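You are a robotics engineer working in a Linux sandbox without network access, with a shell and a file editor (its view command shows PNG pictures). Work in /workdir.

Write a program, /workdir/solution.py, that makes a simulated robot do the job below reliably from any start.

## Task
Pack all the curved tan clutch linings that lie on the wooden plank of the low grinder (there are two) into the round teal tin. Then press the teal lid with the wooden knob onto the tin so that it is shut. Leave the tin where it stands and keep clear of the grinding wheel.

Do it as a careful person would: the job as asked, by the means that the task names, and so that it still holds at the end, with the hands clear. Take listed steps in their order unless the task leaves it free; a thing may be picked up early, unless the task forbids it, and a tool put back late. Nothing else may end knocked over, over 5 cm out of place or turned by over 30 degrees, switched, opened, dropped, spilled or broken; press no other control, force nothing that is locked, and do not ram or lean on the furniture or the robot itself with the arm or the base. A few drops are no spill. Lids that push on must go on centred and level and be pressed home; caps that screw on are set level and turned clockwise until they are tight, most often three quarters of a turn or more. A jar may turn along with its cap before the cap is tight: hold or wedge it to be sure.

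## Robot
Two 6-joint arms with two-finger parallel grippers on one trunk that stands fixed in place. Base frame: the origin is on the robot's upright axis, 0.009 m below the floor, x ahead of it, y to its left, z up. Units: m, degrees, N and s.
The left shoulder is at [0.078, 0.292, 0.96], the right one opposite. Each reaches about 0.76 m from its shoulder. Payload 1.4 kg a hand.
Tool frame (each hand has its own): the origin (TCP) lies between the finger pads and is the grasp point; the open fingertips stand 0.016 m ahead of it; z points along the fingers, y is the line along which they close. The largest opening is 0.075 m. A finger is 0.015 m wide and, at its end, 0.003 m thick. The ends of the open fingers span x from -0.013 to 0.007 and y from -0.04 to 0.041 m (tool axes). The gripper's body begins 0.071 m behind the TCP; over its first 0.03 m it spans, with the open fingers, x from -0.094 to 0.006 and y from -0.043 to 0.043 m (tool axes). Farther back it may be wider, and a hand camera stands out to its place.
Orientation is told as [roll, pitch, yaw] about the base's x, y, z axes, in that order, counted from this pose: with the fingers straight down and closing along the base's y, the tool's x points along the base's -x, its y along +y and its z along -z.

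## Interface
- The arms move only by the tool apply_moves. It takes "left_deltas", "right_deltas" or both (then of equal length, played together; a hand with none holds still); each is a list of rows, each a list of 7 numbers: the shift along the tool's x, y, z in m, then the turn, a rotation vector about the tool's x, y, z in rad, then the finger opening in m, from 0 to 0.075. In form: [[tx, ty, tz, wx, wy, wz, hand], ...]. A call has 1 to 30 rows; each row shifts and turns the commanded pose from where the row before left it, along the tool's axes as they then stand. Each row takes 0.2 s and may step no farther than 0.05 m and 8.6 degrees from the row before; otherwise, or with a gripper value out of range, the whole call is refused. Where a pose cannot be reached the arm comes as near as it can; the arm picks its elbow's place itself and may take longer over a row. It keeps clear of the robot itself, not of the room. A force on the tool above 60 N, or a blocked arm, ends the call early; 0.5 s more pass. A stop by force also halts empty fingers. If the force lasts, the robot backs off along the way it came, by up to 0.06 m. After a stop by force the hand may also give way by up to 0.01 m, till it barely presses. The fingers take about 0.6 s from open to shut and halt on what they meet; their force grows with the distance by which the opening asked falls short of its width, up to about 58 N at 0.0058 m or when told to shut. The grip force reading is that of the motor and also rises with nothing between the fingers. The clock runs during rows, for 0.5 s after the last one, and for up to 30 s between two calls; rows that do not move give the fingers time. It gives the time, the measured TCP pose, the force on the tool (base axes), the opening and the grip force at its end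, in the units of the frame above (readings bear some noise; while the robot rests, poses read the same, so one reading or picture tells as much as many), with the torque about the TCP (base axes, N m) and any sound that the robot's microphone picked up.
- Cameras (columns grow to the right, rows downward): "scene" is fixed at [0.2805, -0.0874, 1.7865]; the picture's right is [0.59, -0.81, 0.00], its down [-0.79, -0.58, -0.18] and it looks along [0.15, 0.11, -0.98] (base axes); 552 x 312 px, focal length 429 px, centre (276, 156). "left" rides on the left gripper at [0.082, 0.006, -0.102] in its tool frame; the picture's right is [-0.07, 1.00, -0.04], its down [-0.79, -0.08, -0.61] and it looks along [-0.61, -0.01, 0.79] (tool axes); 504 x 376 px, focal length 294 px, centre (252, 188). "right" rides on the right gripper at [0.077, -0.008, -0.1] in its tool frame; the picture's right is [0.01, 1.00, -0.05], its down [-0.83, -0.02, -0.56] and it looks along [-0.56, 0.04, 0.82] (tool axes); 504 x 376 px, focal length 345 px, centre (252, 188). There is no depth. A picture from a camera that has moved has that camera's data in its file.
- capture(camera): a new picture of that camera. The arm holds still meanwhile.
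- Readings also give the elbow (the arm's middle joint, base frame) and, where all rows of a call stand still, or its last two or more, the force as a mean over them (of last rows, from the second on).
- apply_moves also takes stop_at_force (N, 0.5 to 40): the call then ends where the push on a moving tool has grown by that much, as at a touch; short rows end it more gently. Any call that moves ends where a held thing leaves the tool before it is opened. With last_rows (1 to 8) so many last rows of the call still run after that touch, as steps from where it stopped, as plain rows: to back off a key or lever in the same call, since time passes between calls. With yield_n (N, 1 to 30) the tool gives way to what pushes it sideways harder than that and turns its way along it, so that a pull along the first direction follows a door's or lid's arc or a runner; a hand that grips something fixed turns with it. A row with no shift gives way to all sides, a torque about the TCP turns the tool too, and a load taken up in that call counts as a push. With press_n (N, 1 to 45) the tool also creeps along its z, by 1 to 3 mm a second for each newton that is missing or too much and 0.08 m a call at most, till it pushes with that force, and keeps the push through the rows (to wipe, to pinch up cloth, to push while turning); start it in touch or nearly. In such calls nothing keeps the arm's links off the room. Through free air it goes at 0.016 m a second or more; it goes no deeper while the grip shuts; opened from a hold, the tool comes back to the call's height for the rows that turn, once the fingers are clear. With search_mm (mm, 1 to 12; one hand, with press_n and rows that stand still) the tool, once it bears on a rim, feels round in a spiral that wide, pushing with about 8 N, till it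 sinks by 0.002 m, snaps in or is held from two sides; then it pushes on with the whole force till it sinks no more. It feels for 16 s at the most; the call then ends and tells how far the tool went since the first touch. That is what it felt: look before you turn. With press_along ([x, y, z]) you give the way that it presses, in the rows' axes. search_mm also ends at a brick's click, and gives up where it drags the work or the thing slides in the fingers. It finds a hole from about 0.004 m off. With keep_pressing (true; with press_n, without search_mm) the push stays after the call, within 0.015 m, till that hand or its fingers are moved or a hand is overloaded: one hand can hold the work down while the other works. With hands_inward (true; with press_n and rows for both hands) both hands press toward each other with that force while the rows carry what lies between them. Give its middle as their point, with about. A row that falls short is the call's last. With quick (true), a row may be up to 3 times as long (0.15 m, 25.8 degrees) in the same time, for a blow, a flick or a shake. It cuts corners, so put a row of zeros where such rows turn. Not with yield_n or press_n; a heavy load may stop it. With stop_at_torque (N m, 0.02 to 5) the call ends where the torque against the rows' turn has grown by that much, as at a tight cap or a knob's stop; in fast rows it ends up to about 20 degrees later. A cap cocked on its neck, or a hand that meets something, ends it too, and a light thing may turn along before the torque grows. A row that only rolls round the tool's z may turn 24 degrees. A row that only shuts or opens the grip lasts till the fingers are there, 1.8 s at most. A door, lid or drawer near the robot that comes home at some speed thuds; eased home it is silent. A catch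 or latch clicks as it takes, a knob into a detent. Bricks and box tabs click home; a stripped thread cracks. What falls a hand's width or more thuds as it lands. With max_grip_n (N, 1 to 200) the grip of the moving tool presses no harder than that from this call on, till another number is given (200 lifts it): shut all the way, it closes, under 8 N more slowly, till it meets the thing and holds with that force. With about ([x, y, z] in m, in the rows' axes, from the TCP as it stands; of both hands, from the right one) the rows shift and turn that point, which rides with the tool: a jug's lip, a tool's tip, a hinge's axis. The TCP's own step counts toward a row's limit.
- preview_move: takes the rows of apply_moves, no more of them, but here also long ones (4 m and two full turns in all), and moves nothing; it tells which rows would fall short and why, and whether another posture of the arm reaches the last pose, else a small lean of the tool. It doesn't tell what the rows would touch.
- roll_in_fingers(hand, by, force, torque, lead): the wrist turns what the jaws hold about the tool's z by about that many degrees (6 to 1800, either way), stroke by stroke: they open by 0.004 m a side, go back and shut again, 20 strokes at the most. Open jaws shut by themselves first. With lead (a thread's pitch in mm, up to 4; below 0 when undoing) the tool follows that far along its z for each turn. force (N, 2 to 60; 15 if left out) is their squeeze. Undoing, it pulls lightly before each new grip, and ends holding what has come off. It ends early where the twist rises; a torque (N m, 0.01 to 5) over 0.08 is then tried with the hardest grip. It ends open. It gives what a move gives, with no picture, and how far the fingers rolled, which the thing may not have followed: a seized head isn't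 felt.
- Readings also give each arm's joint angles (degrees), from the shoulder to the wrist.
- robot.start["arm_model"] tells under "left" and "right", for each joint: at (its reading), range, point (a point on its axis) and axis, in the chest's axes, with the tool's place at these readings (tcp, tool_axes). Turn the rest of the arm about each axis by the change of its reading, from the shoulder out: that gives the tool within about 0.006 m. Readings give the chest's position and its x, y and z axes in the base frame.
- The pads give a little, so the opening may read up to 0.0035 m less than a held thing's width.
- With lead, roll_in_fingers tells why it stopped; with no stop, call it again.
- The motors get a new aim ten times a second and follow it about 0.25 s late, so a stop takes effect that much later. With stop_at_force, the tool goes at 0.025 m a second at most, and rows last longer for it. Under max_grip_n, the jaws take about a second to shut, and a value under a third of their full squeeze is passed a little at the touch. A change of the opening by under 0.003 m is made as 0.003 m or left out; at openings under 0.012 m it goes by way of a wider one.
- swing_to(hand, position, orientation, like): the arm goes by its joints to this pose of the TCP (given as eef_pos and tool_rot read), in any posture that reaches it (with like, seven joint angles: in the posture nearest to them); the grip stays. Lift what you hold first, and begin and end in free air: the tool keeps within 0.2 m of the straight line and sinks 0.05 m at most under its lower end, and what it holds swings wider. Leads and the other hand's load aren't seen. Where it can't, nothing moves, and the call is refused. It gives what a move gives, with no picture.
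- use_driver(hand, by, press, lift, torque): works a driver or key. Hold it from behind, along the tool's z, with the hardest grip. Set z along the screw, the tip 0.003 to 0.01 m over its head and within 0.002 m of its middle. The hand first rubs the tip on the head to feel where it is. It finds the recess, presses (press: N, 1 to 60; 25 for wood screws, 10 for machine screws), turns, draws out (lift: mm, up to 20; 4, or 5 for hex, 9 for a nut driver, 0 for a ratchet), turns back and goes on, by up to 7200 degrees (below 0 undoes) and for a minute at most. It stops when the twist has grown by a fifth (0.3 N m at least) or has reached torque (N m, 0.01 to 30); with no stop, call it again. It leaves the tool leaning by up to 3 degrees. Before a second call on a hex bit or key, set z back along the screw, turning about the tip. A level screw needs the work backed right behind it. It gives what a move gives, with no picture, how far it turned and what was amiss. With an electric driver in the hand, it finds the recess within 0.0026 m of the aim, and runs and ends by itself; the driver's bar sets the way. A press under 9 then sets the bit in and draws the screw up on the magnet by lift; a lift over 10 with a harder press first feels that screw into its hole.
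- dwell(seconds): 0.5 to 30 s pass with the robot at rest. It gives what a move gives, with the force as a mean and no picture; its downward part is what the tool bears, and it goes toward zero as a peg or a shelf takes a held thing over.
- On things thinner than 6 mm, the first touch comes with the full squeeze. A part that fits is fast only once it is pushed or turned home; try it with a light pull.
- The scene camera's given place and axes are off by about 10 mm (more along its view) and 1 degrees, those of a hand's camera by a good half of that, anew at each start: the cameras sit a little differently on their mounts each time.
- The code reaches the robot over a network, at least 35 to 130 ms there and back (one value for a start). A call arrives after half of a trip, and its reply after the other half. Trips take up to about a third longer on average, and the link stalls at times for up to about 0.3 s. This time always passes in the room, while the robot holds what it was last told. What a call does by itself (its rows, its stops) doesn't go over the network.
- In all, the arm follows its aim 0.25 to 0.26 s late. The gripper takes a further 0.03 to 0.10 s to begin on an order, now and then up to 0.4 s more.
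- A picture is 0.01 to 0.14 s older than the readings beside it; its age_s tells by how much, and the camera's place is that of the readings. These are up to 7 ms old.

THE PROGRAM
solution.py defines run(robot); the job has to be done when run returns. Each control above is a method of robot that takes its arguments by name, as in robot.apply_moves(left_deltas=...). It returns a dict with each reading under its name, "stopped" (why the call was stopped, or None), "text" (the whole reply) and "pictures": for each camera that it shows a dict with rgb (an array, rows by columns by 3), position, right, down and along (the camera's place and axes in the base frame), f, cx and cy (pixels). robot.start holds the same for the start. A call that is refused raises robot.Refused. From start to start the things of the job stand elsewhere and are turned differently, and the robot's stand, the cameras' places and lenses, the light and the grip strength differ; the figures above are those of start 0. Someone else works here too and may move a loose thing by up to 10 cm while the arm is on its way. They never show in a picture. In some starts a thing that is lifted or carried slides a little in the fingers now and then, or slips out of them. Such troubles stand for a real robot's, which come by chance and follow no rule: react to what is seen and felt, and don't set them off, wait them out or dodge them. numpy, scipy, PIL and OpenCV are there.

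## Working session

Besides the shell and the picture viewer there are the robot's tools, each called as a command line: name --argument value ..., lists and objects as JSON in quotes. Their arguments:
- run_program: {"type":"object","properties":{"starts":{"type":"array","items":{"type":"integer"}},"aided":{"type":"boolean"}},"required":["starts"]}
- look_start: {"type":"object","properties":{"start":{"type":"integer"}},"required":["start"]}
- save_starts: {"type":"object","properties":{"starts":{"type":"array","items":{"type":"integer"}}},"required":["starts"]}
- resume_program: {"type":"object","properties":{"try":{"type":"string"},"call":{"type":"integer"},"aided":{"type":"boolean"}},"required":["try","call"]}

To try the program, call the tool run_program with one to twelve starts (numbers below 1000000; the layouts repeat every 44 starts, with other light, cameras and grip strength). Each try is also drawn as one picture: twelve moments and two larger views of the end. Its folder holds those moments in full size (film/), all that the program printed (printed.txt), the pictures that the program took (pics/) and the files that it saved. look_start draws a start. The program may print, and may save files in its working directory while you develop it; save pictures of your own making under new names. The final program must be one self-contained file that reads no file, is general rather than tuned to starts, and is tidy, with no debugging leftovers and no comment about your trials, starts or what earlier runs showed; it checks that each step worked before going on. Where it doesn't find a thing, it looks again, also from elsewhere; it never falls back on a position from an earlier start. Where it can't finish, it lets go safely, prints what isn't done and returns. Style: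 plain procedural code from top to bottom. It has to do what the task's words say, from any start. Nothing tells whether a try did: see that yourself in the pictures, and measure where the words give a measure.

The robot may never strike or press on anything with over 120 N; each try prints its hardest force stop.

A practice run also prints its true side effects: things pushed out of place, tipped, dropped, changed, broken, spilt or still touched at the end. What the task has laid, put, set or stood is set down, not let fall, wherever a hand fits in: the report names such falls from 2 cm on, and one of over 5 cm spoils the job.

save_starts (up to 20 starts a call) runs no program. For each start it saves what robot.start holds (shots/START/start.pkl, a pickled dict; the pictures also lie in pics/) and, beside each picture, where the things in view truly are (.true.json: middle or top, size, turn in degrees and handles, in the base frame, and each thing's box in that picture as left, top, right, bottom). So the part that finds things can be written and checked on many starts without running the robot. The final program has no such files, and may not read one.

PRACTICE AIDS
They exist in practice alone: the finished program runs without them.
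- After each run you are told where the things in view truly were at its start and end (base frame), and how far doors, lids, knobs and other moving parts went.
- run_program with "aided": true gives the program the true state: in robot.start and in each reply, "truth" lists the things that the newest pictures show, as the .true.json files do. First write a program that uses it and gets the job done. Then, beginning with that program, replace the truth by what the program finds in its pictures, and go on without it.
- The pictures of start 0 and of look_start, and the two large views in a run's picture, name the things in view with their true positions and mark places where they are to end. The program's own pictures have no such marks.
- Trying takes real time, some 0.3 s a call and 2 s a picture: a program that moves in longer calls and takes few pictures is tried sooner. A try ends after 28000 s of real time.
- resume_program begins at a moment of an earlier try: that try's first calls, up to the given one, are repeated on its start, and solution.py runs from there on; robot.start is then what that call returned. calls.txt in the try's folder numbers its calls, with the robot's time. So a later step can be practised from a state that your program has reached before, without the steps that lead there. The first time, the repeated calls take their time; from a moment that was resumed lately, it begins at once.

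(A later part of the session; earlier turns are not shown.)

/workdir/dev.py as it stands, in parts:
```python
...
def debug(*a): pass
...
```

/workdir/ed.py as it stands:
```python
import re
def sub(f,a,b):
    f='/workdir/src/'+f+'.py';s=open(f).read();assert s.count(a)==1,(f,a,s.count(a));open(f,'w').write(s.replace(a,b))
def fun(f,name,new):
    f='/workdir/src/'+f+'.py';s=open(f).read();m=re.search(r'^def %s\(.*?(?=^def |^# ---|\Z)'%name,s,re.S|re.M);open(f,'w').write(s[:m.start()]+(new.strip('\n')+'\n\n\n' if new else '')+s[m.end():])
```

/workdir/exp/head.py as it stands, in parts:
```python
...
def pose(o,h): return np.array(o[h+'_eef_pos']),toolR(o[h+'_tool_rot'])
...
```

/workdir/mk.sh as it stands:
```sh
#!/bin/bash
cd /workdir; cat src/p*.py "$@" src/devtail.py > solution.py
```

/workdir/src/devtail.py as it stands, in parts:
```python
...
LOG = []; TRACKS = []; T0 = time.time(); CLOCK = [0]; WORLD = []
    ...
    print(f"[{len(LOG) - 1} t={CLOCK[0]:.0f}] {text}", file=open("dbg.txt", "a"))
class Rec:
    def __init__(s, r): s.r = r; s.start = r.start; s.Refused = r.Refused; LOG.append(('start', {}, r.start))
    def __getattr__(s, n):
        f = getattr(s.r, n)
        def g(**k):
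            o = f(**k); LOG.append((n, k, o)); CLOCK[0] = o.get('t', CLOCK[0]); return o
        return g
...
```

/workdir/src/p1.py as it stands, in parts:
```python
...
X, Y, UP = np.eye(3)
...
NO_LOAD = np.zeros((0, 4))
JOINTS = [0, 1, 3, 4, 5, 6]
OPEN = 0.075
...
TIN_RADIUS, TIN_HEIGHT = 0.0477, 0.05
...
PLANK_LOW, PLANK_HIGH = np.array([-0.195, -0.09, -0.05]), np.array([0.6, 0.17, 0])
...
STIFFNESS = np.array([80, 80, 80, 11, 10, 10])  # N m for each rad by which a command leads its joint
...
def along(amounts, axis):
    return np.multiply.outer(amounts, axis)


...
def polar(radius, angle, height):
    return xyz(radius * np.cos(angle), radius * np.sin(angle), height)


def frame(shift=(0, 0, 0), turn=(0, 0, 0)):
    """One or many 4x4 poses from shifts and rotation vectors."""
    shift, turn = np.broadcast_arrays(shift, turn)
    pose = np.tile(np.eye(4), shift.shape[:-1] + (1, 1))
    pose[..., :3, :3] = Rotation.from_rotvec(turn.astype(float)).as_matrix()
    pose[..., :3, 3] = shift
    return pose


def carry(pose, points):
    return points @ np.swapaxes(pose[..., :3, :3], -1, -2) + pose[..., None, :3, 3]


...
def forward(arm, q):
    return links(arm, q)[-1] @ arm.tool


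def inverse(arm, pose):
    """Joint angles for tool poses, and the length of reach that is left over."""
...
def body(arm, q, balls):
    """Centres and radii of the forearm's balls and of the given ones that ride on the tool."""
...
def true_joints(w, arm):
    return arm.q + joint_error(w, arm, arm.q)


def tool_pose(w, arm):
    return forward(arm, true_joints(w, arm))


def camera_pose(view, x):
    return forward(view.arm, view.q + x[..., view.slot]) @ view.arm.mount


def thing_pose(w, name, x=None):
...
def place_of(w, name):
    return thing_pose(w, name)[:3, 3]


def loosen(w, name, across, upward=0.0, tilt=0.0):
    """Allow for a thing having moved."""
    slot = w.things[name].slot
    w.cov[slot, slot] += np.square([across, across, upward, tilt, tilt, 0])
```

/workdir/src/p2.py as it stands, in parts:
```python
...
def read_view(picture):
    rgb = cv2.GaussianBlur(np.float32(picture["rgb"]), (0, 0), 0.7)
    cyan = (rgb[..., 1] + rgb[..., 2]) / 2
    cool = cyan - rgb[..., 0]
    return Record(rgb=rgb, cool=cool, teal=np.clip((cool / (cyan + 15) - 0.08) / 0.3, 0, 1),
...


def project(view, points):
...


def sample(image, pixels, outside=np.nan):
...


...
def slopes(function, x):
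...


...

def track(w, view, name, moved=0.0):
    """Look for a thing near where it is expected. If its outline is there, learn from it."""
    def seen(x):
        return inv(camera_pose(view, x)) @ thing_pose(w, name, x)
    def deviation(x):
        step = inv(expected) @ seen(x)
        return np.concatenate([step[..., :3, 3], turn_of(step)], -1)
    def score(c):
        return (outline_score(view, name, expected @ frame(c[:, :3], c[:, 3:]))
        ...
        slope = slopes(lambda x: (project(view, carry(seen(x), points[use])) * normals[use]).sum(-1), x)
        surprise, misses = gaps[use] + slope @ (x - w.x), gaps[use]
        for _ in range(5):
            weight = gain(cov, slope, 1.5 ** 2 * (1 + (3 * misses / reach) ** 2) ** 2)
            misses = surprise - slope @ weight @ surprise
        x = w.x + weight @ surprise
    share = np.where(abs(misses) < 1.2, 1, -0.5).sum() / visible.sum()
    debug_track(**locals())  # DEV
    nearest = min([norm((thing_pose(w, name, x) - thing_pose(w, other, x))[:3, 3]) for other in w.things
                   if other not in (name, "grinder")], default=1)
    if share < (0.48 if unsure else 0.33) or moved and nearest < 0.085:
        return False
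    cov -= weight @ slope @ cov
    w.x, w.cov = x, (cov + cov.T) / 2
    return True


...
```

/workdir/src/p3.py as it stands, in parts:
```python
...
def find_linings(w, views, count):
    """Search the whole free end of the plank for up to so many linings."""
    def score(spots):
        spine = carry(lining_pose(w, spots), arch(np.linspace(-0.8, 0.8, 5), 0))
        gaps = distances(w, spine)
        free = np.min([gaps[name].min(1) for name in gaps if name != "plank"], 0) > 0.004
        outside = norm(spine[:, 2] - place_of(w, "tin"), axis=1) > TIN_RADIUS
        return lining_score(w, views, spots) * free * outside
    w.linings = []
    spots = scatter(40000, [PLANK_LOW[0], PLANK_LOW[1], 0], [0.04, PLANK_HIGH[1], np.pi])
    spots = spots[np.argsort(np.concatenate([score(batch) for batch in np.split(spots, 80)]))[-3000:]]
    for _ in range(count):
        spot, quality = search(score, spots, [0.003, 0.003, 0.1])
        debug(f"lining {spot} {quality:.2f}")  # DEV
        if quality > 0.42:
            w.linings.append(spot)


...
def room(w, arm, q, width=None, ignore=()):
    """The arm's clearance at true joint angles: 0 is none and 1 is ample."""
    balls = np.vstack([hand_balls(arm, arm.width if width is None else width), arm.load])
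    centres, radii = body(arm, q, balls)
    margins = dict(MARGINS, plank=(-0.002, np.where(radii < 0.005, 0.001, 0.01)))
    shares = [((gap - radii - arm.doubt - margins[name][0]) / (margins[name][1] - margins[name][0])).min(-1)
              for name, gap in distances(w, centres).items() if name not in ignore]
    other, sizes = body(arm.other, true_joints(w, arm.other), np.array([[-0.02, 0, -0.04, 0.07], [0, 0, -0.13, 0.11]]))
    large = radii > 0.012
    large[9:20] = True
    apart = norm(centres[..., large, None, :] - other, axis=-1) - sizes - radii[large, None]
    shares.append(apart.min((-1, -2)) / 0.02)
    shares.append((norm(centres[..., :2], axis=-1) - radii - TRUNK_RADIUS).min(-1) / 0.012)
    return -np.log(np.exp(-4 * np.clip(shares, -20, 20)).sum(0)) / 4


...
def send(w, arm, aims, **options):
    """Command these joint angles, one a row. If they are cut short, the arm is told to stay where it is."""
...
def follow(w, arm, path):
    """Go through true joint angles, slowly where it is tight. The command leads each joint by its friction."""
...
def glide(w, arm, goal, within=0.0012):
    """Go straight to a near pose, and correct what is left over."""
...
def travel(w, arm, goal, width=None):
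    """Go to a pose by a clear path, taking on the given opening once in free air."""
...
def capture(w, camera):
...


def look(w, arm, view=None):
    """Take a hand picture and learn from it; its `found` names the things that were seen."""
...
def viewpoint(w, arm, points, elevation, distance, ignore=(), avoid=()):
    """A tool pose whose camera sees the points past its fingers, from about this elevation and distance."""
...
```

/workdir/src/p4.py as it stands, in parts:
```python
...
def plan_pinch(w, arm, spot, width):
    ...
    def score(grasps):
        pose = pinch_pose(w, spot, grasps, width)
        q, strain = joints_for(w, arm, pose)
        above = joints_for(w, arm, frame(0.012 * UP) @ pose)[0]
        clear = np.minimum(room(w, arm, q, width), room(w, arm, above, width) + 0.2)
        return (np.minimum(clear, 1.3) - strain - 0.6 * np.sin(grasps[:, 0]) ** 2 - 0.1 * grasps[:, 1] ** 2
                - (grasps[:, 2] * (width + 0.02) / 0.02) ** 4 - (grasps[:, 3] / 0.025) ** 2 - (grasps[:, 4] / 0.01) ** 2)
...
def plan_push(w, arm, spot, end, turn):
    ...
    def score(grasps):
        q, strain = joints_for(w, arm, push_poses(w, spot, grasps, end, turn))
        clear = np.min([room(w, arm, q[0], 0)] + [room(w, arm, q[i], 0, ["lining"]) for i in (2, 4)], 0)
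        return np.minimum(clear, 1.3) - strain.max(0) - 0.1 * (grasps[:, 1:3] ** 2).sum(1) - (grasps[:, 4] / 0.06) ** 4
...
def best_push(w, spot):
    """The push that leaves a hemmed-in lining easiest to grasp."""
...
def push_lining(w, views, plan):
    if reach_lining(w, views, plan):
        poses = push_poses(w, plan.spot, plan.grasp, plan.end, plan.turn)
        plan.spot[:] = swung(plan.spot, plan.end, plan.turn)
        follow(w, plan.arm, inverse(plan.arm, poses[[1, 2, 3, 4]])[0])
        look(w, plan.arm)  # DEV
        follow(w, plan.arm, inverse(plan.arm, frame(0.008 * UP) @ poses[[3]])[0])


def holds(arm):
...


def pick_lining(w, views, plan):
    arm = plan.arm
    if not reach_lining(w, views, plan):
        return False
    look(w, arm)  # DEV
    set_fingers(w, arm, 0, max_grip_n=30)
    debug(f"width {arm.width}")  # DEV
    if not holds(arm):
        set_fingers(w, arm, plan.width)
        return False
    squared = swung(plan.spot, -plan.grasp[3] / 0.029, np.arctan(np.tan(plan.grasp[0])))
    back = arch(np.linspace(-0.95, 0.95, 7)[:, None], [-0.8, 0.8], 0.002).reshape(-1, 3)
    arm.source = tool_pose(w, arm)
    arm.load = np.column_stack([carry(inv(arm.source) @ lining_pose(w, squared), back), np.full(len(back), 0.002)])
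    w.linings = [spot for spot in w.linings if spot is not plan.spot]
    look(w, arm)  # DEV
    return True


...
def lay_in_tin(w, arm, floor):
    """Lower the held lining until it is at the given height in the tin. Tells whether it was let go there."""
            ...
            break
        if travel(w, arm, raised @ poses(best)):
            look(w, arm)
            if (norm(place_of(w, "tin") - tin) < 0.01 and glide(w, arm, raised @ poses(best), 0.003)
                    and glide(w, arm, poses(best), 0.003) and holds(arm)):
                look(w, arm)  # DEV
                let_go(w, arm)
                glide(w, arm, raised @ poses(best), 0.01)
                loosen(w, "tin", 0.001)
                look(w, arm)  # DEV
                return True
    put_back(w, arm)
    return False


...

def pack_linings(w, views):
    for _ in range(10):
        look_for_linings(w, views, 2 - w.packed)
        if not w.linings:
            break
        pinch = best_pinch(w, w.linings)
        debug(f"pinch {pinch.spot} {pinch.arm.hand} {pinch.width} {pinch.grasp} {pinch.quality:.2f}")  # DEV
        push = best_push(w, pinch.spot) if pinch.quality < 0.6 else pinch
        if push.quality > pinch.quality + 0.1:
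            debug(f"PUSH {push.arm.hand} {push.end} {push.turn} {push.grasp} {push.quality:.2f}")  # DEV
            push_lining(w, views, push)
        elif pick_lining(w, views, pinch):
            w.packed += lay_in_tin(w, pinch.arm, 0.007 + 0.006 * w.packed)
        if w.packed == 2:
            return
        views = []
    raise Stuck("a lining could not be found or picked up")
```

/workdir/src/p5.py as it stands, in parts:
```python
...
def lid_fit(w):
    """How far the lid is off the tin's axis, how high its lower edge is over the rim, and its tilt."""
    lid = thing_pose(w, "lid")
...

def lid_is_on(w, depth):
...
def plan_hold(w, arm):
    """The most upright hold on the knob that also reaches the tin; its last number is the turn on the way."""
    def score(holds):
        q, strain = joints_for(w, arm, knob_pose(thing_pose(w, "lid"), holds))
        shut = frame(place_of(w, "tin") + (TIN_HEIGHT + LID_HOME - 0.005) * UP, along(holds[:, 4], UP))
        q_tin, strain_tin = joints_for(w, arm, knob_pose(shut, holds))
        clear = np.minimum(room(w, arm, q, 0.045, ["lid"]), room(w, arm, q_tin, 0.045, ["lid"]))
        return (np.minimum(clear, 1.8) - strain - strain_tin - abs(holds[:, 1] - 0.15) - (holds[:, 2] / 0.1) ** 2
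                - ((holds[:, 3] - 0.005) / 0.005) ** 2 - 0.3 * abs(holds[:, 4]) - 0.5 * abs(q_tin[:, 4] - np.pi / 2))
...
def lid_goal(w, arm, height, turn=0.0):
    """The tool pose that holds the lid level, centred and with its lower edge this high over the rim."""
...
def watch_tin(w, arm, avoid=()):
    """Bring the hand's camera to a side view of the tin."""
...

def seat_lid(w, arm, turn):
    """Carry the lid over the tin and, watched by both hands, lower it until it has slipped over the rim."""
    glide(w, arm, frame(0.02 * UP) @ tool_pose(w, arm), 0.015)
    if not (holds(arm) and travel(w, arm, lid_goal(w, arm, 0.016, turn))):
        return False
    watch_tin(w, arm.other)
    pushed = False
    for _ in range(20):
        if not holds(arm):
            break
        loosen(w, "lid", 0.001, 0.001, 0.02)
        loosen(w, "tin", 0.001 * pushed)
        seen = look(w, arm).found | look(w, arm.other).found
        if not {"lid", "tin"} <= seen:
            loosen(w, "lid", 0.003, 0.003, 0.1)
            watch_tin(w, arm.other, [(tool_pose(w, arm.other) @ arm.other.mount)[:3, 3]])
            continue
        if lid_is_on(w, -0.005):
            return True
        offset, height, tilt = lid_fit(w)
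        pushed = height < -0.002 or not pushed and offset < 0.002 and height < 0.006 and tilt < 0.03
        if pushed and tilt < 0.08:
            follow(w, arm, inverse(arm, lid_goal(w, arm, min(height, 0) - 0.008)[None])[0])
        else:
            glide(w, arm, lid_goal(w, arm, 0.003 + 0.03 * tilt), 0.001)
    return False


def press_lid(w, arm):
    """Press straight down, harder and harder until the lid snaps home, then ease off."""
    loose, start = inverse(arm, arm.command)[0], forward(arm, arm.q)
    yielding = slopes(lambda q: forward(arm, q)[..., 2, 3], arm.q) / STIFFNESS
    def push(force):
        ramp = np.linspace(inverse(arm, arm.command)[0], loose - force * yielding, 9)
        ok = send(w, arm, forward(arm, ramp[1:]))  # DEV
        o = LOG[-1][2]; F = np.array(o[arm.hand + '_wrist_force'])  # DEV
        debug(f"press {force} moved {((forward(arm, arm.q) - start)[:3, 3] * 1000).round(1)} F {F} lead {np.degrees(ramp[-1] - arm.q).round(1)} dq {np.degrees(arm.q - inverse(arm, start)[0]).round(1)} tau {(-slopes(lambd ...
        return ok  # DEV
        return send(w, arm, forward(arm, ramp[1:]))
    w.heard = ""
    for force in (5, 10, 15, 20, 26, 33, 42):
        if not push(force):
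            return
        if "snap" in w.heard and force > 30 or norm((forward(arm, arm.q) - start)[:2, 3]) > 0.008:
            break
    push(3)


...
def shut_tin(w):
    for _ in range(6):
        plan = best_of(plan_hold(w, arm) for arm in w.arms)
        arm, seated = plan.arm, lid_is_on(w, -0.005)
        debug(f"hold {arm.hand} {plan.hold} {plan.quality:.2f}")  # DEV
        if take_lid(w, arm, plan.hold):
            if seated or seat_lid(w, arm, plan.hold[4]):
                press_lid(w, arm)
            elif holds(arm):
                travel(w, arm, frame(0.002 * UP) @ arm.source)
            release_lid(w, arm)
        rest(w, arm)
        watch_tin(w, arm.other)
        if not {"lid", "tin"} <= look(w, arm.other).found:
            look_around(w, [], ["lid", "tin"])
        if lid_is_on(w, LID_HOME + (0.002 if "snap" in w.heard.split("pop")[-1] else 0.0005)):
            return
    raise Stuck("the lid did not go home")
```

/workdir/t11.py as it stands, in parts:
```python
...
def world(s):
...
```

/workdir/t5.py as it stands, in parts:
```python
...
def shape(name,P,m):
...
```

View /workdir/view/a.jpg

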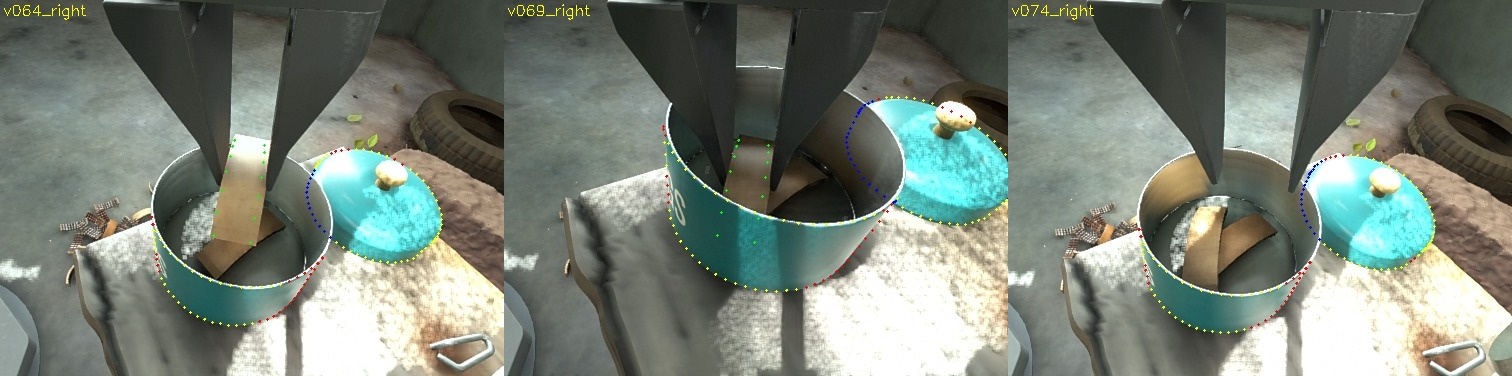

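```bash
cd /workdir; cat > e_.py <<'E'
from ed import *
sub('p2','''    nearest = min([norm((thing_pose(w, name, x) - thing_pose(w, other, x))[:3, 3]) for other in w.things
                   if other not in (name, "grinder")], default=1)
    if share < (0.48 if unsure else 0.33) or moved and nearest < 0.085:
''','''    if share < (0.48 if unsure else 0.33) or moved and together(w, x) and not together(w, w.x):
''')
sub('p2','def track(w','''def together(w, x):
    """Whether the lid and the tin are so near that one must lie on the other."""
    return {"lid", "tin"} <= set(w.things) and norm((thing_pose(w, "lid", x) - thing_pose(w, "tin", x))[:3, 3]) < 0.085


def track(w''')
sub('p3','''    other, sizes = body(arm.other, true_joints(w, arm.other), np.array([[-0.02, 0, -0.04, 0.07], [0, 0, -0.13, 0.11]]))
    large = radii > 0.012
    large[9:20] = True
    apart = norm(centres[..., large, None, :] - other, axis=-1) - sizes - radii[large, None]
    shares.append(apart.min((-1, -2)) / 0.02)
''','''    if "other arm" not in ignore:
        other, sizes = body(arm.other, true_joints(w, arm.other), ROUGH_HAND)
        large = radii > 0.012
        large[9:20] = True
        apart = norm(centres[..., large, None, :] - other, axis=-1) - sizes - radii[large, None]
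        shares.append(apart.min((-1, -2)) / 0.02)
''')
sub('p1',"JOINTS = [","ROUGH_HAND = np.array([[-0.02, 0, -0.04, 0.07], [0, 0, -0.13, 0.11]])  # two balls round a whole hand\nJOINTS = [")
sub('p4','''        clear = np.minimum(room(w, arm, q, width), room(w, arm, above, width) + 0.2)''','''        clear = np.minimum(room(w, arm, q, width, ["other arm"]), room(w, arm, above, width, ["other arm"]) + 0.2)''')
sub('p4','''        clear = np.min([room(w, arm, q[0], 0)] + [room(w, arm, q[i], 0, ["lining"]) for i in (2, 4)], 0)''','''        clear = np.min([room(w, arm, q[0], 0, ["other arm"]), *room(w, arm, q[2::2], 0, ["other arm", "lining"])], 0)''')
sub('p5','''        clear = np.minimum(room(w, arm, q, 0.045, ["lid"]), room(w, arm, q_tin, 0.045, ["lid"]))''','''        clear = room(w, arm, np.array([q, q_tin]), 0.045, ["other arm", "lid"]).min(0)''')
fun('p5','seat_lid','''
def seat_lid(w, arm, turn):
    """Carry the lid over the tin and, watched by both hands, lower and centre it until it is over the rim."""
    glide(w, arm, frame(0.02 * UP) @ tool_pose(w, arm), 0.015)
    if not (holds(arm) and travel(w, arm, lid_goal(w, arm, 0.018, turn))):
        return False
    watch_tin(w, arm.other)
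    nudges = 0
    for _ in range(24):
        if not holds(arm):
            break
        loosen(w, "lid", 0.002, 0.002, 0.06 if nudges else 0.03)
        loosen(w, "tin", 0.002 if nudges else 0.001)
        if not {"lid", "tin"} <= look(w, arm).found | look(w, arm.other).found:
            loosen(w, "lid", 0.003, 0.003, 0.1)
            watch_tin(w, arm.other, [(tool_pose(w, arm.other) @ arm.other.mount)[:3, 3]])
            continue
        if lid_is_on(w, -0.005):
            return True
        offset, height, tilt = lid_fit(w)
        leeway = 4 if nudges else 1
        if nudges < 5 and height < 0.006 and offset < 0.0025 * leeway and tilt < 0.035 * leeway:
            nudges += 1
            shift = place_of(w, "tin") + (TIN_HEIGHT + min(height, 0) - 0.004) * UP - place_of(w, "lid")
            follow(w, arm, inverse(arm, frame(along([0.25, 0.5, 0.75, 1], shift)) @ tool_pose(w, arm))[0])
        else:
            nudges = 0
            glide(w, arm, lid_goal(w, arm, 0.003 + 0.03 * tilt), 0.0012)
    return False
''')
fun('p5','press_lid','''
def press_lid(w, arm):
    """Press straight down, harder and harder until the lid snaps home, then ease off."""
    loose, start = arm.aim, forward(arm, arm.q)
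    yielding = slopes(lambda q: forward(arm, q)[..., 2, 3], arm.q) / STIFFNESS
    def push(force):
        return send(w, arm, np.linspace(arm.aim, loose - force * yielding, 9)[1:])
    w.heard = ""
    for force in (5, 10, 15, 20, 26, 33, 42):
        if not push(force):
            return
        debug(f"press {force} moved {((forward(arm, arm.q) - start)[:3, 3] * 1000).round(1)} F {LOG[-1][2][arm.hand + '_wrist_force']}")  # DEV
        if "snap" in w.heard or norm((forward(arm, arm.q) - start)[:2, 3]) > 0.004 + 0.0004 * force:
            break
    push(3)
''')
sub('p5','''(0.002 if "snap" in w.heard.split("pop")[-1] else 0.0005)''','''(0.004 if "snap" in w.heard.split("pop")[-1] else -0.0005)''')
sub('p4','''def pack_linings''','''def tin_fill(w, arm):
    """Look into the tin: the share of its floor that is covered with tan."""
    floor = polar(np.sqrt(np.linspace(0.02, 1, 20))[:, None] * 0.042, np.arange(40) * np.pi / 20, 0.008).reshape(-1, 3)
    travel(w, arm, viewpoint(w, arm, place_of(w, "tin") + floor[-40::5], 1.3, 0.2, ["tin"]), OPEN)
    view = look(w, arm)
    points = carry(inv(camera_pose(view, w.x)), place_of(w, "tin") + floor)
    debug(f"FILL {sample(view.tan, project(view, points), 0)[:, 2].mean():.2f}")  # DEV
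    return sample(view.tan, project(view, points), 0)[:, 2].mean()


def pack_linings''')
sub('p4','''            w.packed += lay_in_tin(w, pinch.arm, 0.007 + 0.006 * w.packed)
''','''            w.packed += lay_in_tin(w, pinch.arm, 0.007 + 0.006 * w.packed)
            tin_fill(w, pinch.arm)
''')
sub('p4','''                loosen(w, "tin", 0.001)
                look(w, arm)  # DEV
''','''                loosen(w, "tin", 0.001)
''')
sub('p4','''                look(w, arm)  # DEV
                let_go''','''                peek(w, arm)  # DEV
                let_go''')
s=open('src/p4.py').read().replace('look(w, arm)  # DEV','peek(w, arm)  # DEV').replace('look(w, plan.arm)  # DEV','peek(w, plan.arm)  # DEV');open('src/p4.py','w').write(s)
sub('p3',"[0.04, PLANK_HIGH[1], np.pi]","[0.08, PLANK_HIGH[1], np.pi]")
sub('devtail','class Rec:','''def peek(w, arm):
    import copy
    r = w.robot; view = read_view(capture(w, arm.hand)); w.robot = None; v = copy.deepcopy(w); w.robot = r
    debug("peek"); look(v, v.arms[arm.hand == 'right'], view)
class Rec:''')
E
python3 e_.py; ./mk.sh; python3 -c "
from dev import *
from t11 import world
import t11
w=world(22)
w=w[0] if isinstance(w,tuple) else w
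for a in w.arms: p=plan_hold(w,a);print(a.hand,p.hold,p.quality)
"; cat t11.py | head -20
```

```text
from dev import *
def world(s):
    d,th=load(s);T=truth(th);w=Record(x=np.zeros(0),cov=np.zeros((0,0)),things={},arms=[read_arm(d,h) for h in['left','right']],linings=[])
    for n in['lid','tin','grinder']: w.things[n]=Record(slot=add_unknowns(w,np.zeros((6,len(w.x))),T[n],0),holder=None)
    for a,b in zip(w.arms,w.arms[::-1]): a.other=b;a.doubt=0;a.q=inverse(a,pin(downward(0,0),[0,0,0],a.point[0]+[.28,0,-.03]))[0]
    G=inv(thing_pose(w,'grinder'))
    w.linings=sorted([np.r_[carry(G,q[:3])[0,:2],(q[3]-T['grinder'][5]+np.pi/2)%np.pi-np.pi/2] for q in T['lin']],key=lambda s:s[0])
    return w
if __name__=='__main__':
  for s in STARTS[int(sys.argv[1])::2]:
    w=world(s);row='';t=time.time()
    for spot in w.linings:
        r=[(*plan_pinch(w,a,spot,wd),a,wd) for a in w.arms for wd in(.036,.046,.058)];g,q,a,wd=max(r,key=lambda r:r[1])
        C,rad=body(a,inverse(a,pinch_pose(w,spot,g,wd))[0],hand_balls(a,wd));D={k[:3]:int((v-rad).min()*1000) for k,v in distances(w,C).items()}
        row+=f" | ({spot[0]*1000:4.0f},{spot[1]*1000:4.0f},{np.degrees(spot[2]):4.0f}) {a.hand[0]} {wd} q={q:5.2f} psi{(np.degrees(g[0])+90)%180-90:4.0f} th{np.degrees(g[1]):4.0f} ro{np.degrees(g[2]):4.0f} s{g[3]*1000:3.0f} w{D['gri']:3d} t{D['tin']:3d} l{D['lin']:2d}"
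    print(f'{s:2d}',row,round(time.time()-t))Traceback (most recent call last):
  File "<string>", line 7, in <module>
    for a in w.arms: p=plan_hold(w,a);print(a.hand,p.hold,p.quality)
                       ~~~~~~~~~^^^^^
  File "/workdir/src/p5.py", line 30, in plan_hold
    hold, quality = search(score, scatter(2000, [-2, 0, 0, 0.005, -0.5], [2, 1.3, 0, 0.008, 0.5]), [0.1, 0.1, 0.02, 0.001, 0.1])
                    ~~~~~~^^^^^^^^^^^^^^^^^^^^^^^^^^^^^^^^^^^^^^^^^^^^^^^^^^^^^^^^^^^^^^^^^^^^^^^^^^^^^^^^^^^^^^^^^^^^^^^^^^^^^^
  File "/workdir/src/p1.py", line 103, in search
    scores = np.concatenate([score(batch) for batch in batches])
                             ~~~~~^^^^^^^
  File "/workdir/src/p5.py", line 27, in score
    clear = room(w, arm, np.array([q, q_tin]), 0.045, ["other arm", "lid"]).min(0)
            ~~~~^^^^^^^^^^^^^^^^^^^^^^^^^^^^^^^^^^^^^^^^^^^^^^^^^^^^^^^^^^^
  File "/workdir/src/p3.py", line 111, in room
    centres, radii = body(arm, q, balls)
                     ~~~~^^^^^^^^^^^^^^^
  File "/workdir/src/p1.py", line 199, in body
    poses = links(arm, q)
  File "/workdir/src/p1.py", line 128, in links
    poses.append(poses[-1] @ frame(point, along(q[..., i] - arm.at[i], axis)) @ frame(-point))
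                             ~~~~~^^^^^^^^^^^^^^^^^^^^^^^^^^^^^^^^^^^^^^^^^^^
  File "/workdir/src/p1.py", line 71, in frame
    pose[..., :3, :3] = Rotation.from_rotvec(turn.astype(float)).as_matrix()
                        ~~~~~~~~~~~~~~~~~~~~^^^^^^^^^^^^^^^^^^^^
  File "scipy/spatial/transform/_rotation.pyx", line 1280, in scipy.spatial.transform._rotation.Rotation.from_rotvec
ValueError: Expected `rot_vec` to have shape (3,) or (N, 3), got (2, 400, 3)
```

```bash
cd /workdir; python3 - <<'E'
from ed import *
sub('p1','''    pose = np.tile(np.eye(4), shift.shape[:-1] + (1, 1))
    pose[..., :3, :3] = Rotation.from_rotvec(turn.astype(float)).as_matrix()
    pose[..., :3, 3] = shift
    return pose
''','''    pose = np.tile(np.eye(4), (shift.size // 3, 1, 1))
    pose[:, :3, :3] = Rotation.from_rotvec(turn.astype(float).reshape(-1, 3)).as_matrix()
    pose[:, :3, 3] = shift.reshape(-1, 3)
    return pose.reshape(shift.shape[:-1] + (4, 4))
''')
E
./mk.sh; python3 -c "
from t11 import *
for s in (22,0,25):
  w=world(s)
  for a in w.arms: p=plan_hold(w,a);print(a.hand,p.hold,p.quality)
p=best_push(w,w.linings[-1]);print(p.quality)
"
```

```text
left [-0.5859  0.9433  0.0003  0.0058  0.0003] 0.11994073270142185
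right [ 0.675   0.9407 -0.0075  0.007  -0.1123] -1.3704576909861454
left [-0.5569  0.9443  0.0001  0.006  -0.003 ] 0.3085586264790328
right [ 0.8178  0.9419 -0.0265  0.0076 -0.1446] -1.1676563327634364
left [-0.6777  0.898  -0.0001  0.0059 -0.0006] 0.2680798076141841
right [0.5293 0.6582 0.0004 0.0063 0.002 ] 0.3471553862492925
-0.9594006866804149
```

run_program --starts '[7,25,9,40,21,3]' --aided true

```text
start 7: the program ran to its end; ended at 205 s after 137 calls; force stops 0; side effects: none; picture: runs/017_start7/film.png
truly, at the start (base frame, m): clutch lining middle [0.504, -0.12, 0.555], turned -151.0 degrees; packing tin middle [0.526, -0.03, 0.573], turned -94.0 degrees; clutch lining middle [0.449, -0.061, 0.555], turned -85.0 degrees; low grinder wheel middle [0.662, -0.317, 0.673], turned to -0.0 degrees (shut 0.0, open 360.0); low grinder switch middle [0.615, -0.354, 0.585], turned to -12.0 degrees (shut -12.0, open 12.0); lid middle [0.639, 0.002, 0.57], turned -94.0 degrees
truly, at the end (base frame, m): packing tin middle [0.522, -0.025, 0.573], turned -95.0 degrees; low grinder wheel middle [0.662, -0.317, 0.673], turned to -0.0 degrees (shut 0.0, open 360.0); low grinder switch middle [0.615, -0.354, 0.585], turned to -12.0 degrees (shut -12.0, open 12.0); lid middle [0.522, -0.025, 0.606], turned -95.0 degrees; fan rotor middle [0.146, -0.481, 0.533], turned to 0.0 degrees (shut 0.0, open 360.0)
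truly, parts that move: low grinder wheel turns from 0 (shut) to 360 (open) degrees: -0 at the start, -0 to -0 on the way, -0 at the end; low grinder switch turns from -12 (shut) to 12 (open) degrees: -12 at the start, -12 to -12 on the way, -12 at the end; fan rotor turns from 0 (shut) to 360 (open) degrees: 0 at the start, 0 to 0 on the way, 0 at the end
Both linings are in the tin and its lid is pressed home.

start 25: the program ran to its end; ended at 466 s after 188 calls; force stops 0; side effects: none; picture: runs/017_start25/film.png
truly, at the start (base frame, m): clutch lining middle [0.581, -0.118, 0.558], turned -124.0 degrees; packing tin middle [0.489, -0.046, 0.576], turned -95.0 degrees; clutch lining middle [0.418, -0.091, 0.558], turned -89.0 degrees; low grinder wheel middle [0.618, -0.335, 0.676], turned to -0.0 degrees (shut 0.0, open 360.0); low grinder switch middle [0.571, -0.372, 0.589], turned to -12.0 degrees (shut -12.0, open 12.0); lid middle [0.602, -0.016, 0.573], turned -95.0 degrees
truly, at the end (base frame, m): packing tin middle [0.475, -0.025, 0.576], turned -94.0 degrees; low grinder wheel middle [0.618, -0.335, 0.676], turned to -6.3 degrees (shut 0.0, open 360.0); low grinder switch middle [0.571, -0.372, 0.589], turned to -12.0 degrees (shut -12.0, open 12.0); lid middle [0.475, -0.025, 0.609], turned -96.0 degrees
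truly, parts that move: low grinder wheel turns from 0 (shut) to 360 (open) degrees: -0 at the start, -6.3 to -0 on the way, -6.3 at the end; low grinder switch turns from -12 (shut) to 12 (open) degrees: -12 at the start, -12 to -12 on the way, -12 at the end; fan rotor turns from 0 (shut) to 360 (open) degrees: 0 at the start, 0 to 0 on the way, 0 at the end
Both linings are in the tin and its lid is pressed home.

start 9: the program ran to its end; ended at 243 s after 104 calls; force stops 0; side effects: none; picture: runs/017_start9/film.png
truly, at the start (base frame, m): clutch lining middle [0.585, -0.033, 0.551], turned -87.0 degrees; packing tin middle [0.562, 0.062, 0.569], turned -88.0 degrees; clutch lining middle [0.504, 0.005, 0.551], turned -75.0 degrees; low grinder wheel middle [0.729, -0.207, 0.67], turned to -0.0 degrees (shut 0.0, open 360.0); low grinder switch middle [0.686, -0.25, 0.582], turned to -12.0 degrees (shut -12.0, open 12.0); lid middle [0.67, 0.107, 0.566], turned -88.0 degrees
truly, at the end (base frame, m): packing tin middle [0.559, 0.064, 0.569], turned -88.0 degrees; fan rotor middle [0.235, -0.429, 0.53], turned to 0.0 degrees (shut 0.0, open 360.0); lid middle [0.559, 0.064, 0.602], turned -89.0 degrees
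truly, parts that move: low grinder wheel turns from 0 (shut) to 360 (open) degrees: -0 at the start, -0 to -0 on the way, -0 at the end; low grinder switch turns from -12 (shut) to 12 (open) degrees: -12 at the start, -12 to -12 on the way, -12 at the end; fan rotor turns from 0 (shut) to 360 (open) degrees: 0 at the start, 0 to 0 on the way, 0 at the end
Both linings are in the tin and its lid is pressed home.

start 40: the program ran to its end; ended at 178 s after 91 calls; force stops 0; side effects: none; picture: runs/017_start40/film.png
truly, at the start (base frame, m): clutch lining middle [0.485, -0.041, 0.562], turned -14.0 degrees; packing tin middle [0.466, 0.048, 0.58], turned -91.0 degrees; clutch lining middle [0.408, -0.013, 0.562], turned -78.0 degrees; low grinder wheel middle [0.617, -0.231, 0.68], turned to -0.0 degrees (shut 0.0, open 360.0); low grinder switch middle [0.572, -0.271, 0.593], turned to -12.0 degrees (shut -12.0, open 12.0); lid middle [0.577, 0.086, 0.577], turned -91.0 degrees
truly, at the end (base frame, m): packing tin middle [0.464, 0.051, 0.58], turned -92.0 degrees; low grinder wheel middle [0.617, -0.231, 0.68], turned to -0.0 degrees (shut 0.0, open 360.0); low grinder switch middle [0.572, -0.271, 0.593], turned to -12.0 degrees (shut -12.0, open 12.0); lid middle [0.464, 0.051, 0.613], turned -91.0 degrees; fan rotor middle [0.111, -0.423, 0.541], turned to 0.0 degrees (shut 0.0, open 360.0)
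truly, parts that move: low grinder wheel turns from 0 (shut) to 360 (open) degrees: -0 at the start, -0 to -0 on the way, -0 at the end; low grinder switch turns from -12 (shut) to 12 (open) degrees: -12 at the start, -12 to -12 on the way, -12 at the end; fan rotor turns from 0 (shut) to 360 (open) degrees: 0 at the start, 0 to 0 on the way, 0 at the end
Both linings are in the tin and its lid is pressed home.

start 21: the program ran to its end; ended at 471 s after 334 calls; force stops 0; side effects: plank lining on the floor; plank lining on the floor; tin was pushed out of place; picture: runs/017_start21/film.png
truly, at the start (base frame, m): clutch lining middle [0.58, -0.097, 0.549], turned -154.0 degrees; packing tin middle [0.536, -0.017, 0.567], turned -90.0 degrees; clutch lining middle [0.475, -0.065, 0.549], turned -70.0 degrees; low grinder wheel middle [0.693, -0.292, 0.667], turned to -0.0 degrees (shut 0.0, open 360.0); low grinder switch middle [0.65, -0.333, 0.58], turned to -12.0 degrees (shut -12.0, open 12.0)
truly, at the end (base frame, m): clutch lining middle [0.426, 0.027, -0.001], turned -162.0 degrees; packing tin middle [0.486, -0.259, 0.017], turned -144.0 degrees; clutch lining middle [0.449, -0.387, 0.004], turned 108.0 degrees; low grinder wheel middle [0.693, -0.292, 0.667], turned to -0.0 degrees (shut 0.0, open 360.0); low grinder switch middle [0.65, -0.333, 0.58], turned to -12.0 degrees (shut -12.0, open 12.0); fan rotor middle [0.193, -0.498, 0.528], turned to -0.0 degrees (shut 0.0, open 360.0)
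truly, parts that move: low grinder wheel turns from 0 (shut) to 360 (open) degrees: -0 at the start, -0 to -0 on the way, -0 at the end; low grinder switch turns from -12 (shut) to 12 (open) degrees: -12 at the start, -12 to -12 on the way, -12 at the end; fan rotor turns from 0 (shut) to 360 (open) degrees: 0 at the start, 0 to 0 on the way, -0 at the end
Not done: could not find the lid, tin. 2 of 2 linings are packed and the tin is not shut.

start 3: the program ran to its end; ended at 179 s after 92 calls; force stops 0; side effects: none; picture: runs/017_start3/film.png
truly, at the start (base frame, m): clutch lining middle [0.492, -0.089, 0.555], turned 138.0 degrees; packing tin middle [0.481, 0.023, 0.574], turned -91.0 degrees; clutch lining middle [0.422, -0.033, 0.555], turned -59.0 degrees; low grinder wheel middle [0.634, -0.255, 0.674], turned to -0.0 degrees (shut 0.0, open 360.0); low grinder switch middle [0.59, -0.295, 0.586], turned to -12.0 degrees (shut -12.0, open 12.0); lid middle [0.591, 0.062, 0.57], turned -91.0 degrees
truly, at the end (base frame, m): packing tin middle [0.486, 0.027, 0.574], turned -92.0 degrees; low grinder wheel middle [0.634, -0.255, 0.674], turned to -0.0 degrees (shut 0.0, open 360.0); low grinder switch middle [0.59, -0.295, 0.586], turned to -12.0 degrees (shut -12.0, open 12.0); lid middle [0.486, 0.027, 0.607], turned -91.0 degrees; fan rotor middle [0.13, -0.452, 0.534], turned to 0.0 degrees (shut 0.0, open 360.0)
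truly, parts that move: low grinder wheel turns from 0 (shut) to 360 (open) degrees: -0 at the start, -0 to -0 on the way, -0 at the end; low grinder switch turns from -12 (shut) to 12 (open) degrees: -12 at the start, -12 to -12 on the way, -12 at the end; fan rotor turns from 0 (shut) to 360 (open) degrees: 0 at the start, 0 to 0 on the way, 0 at the end
Both linings are in the tin and its lid is pressed home.
```

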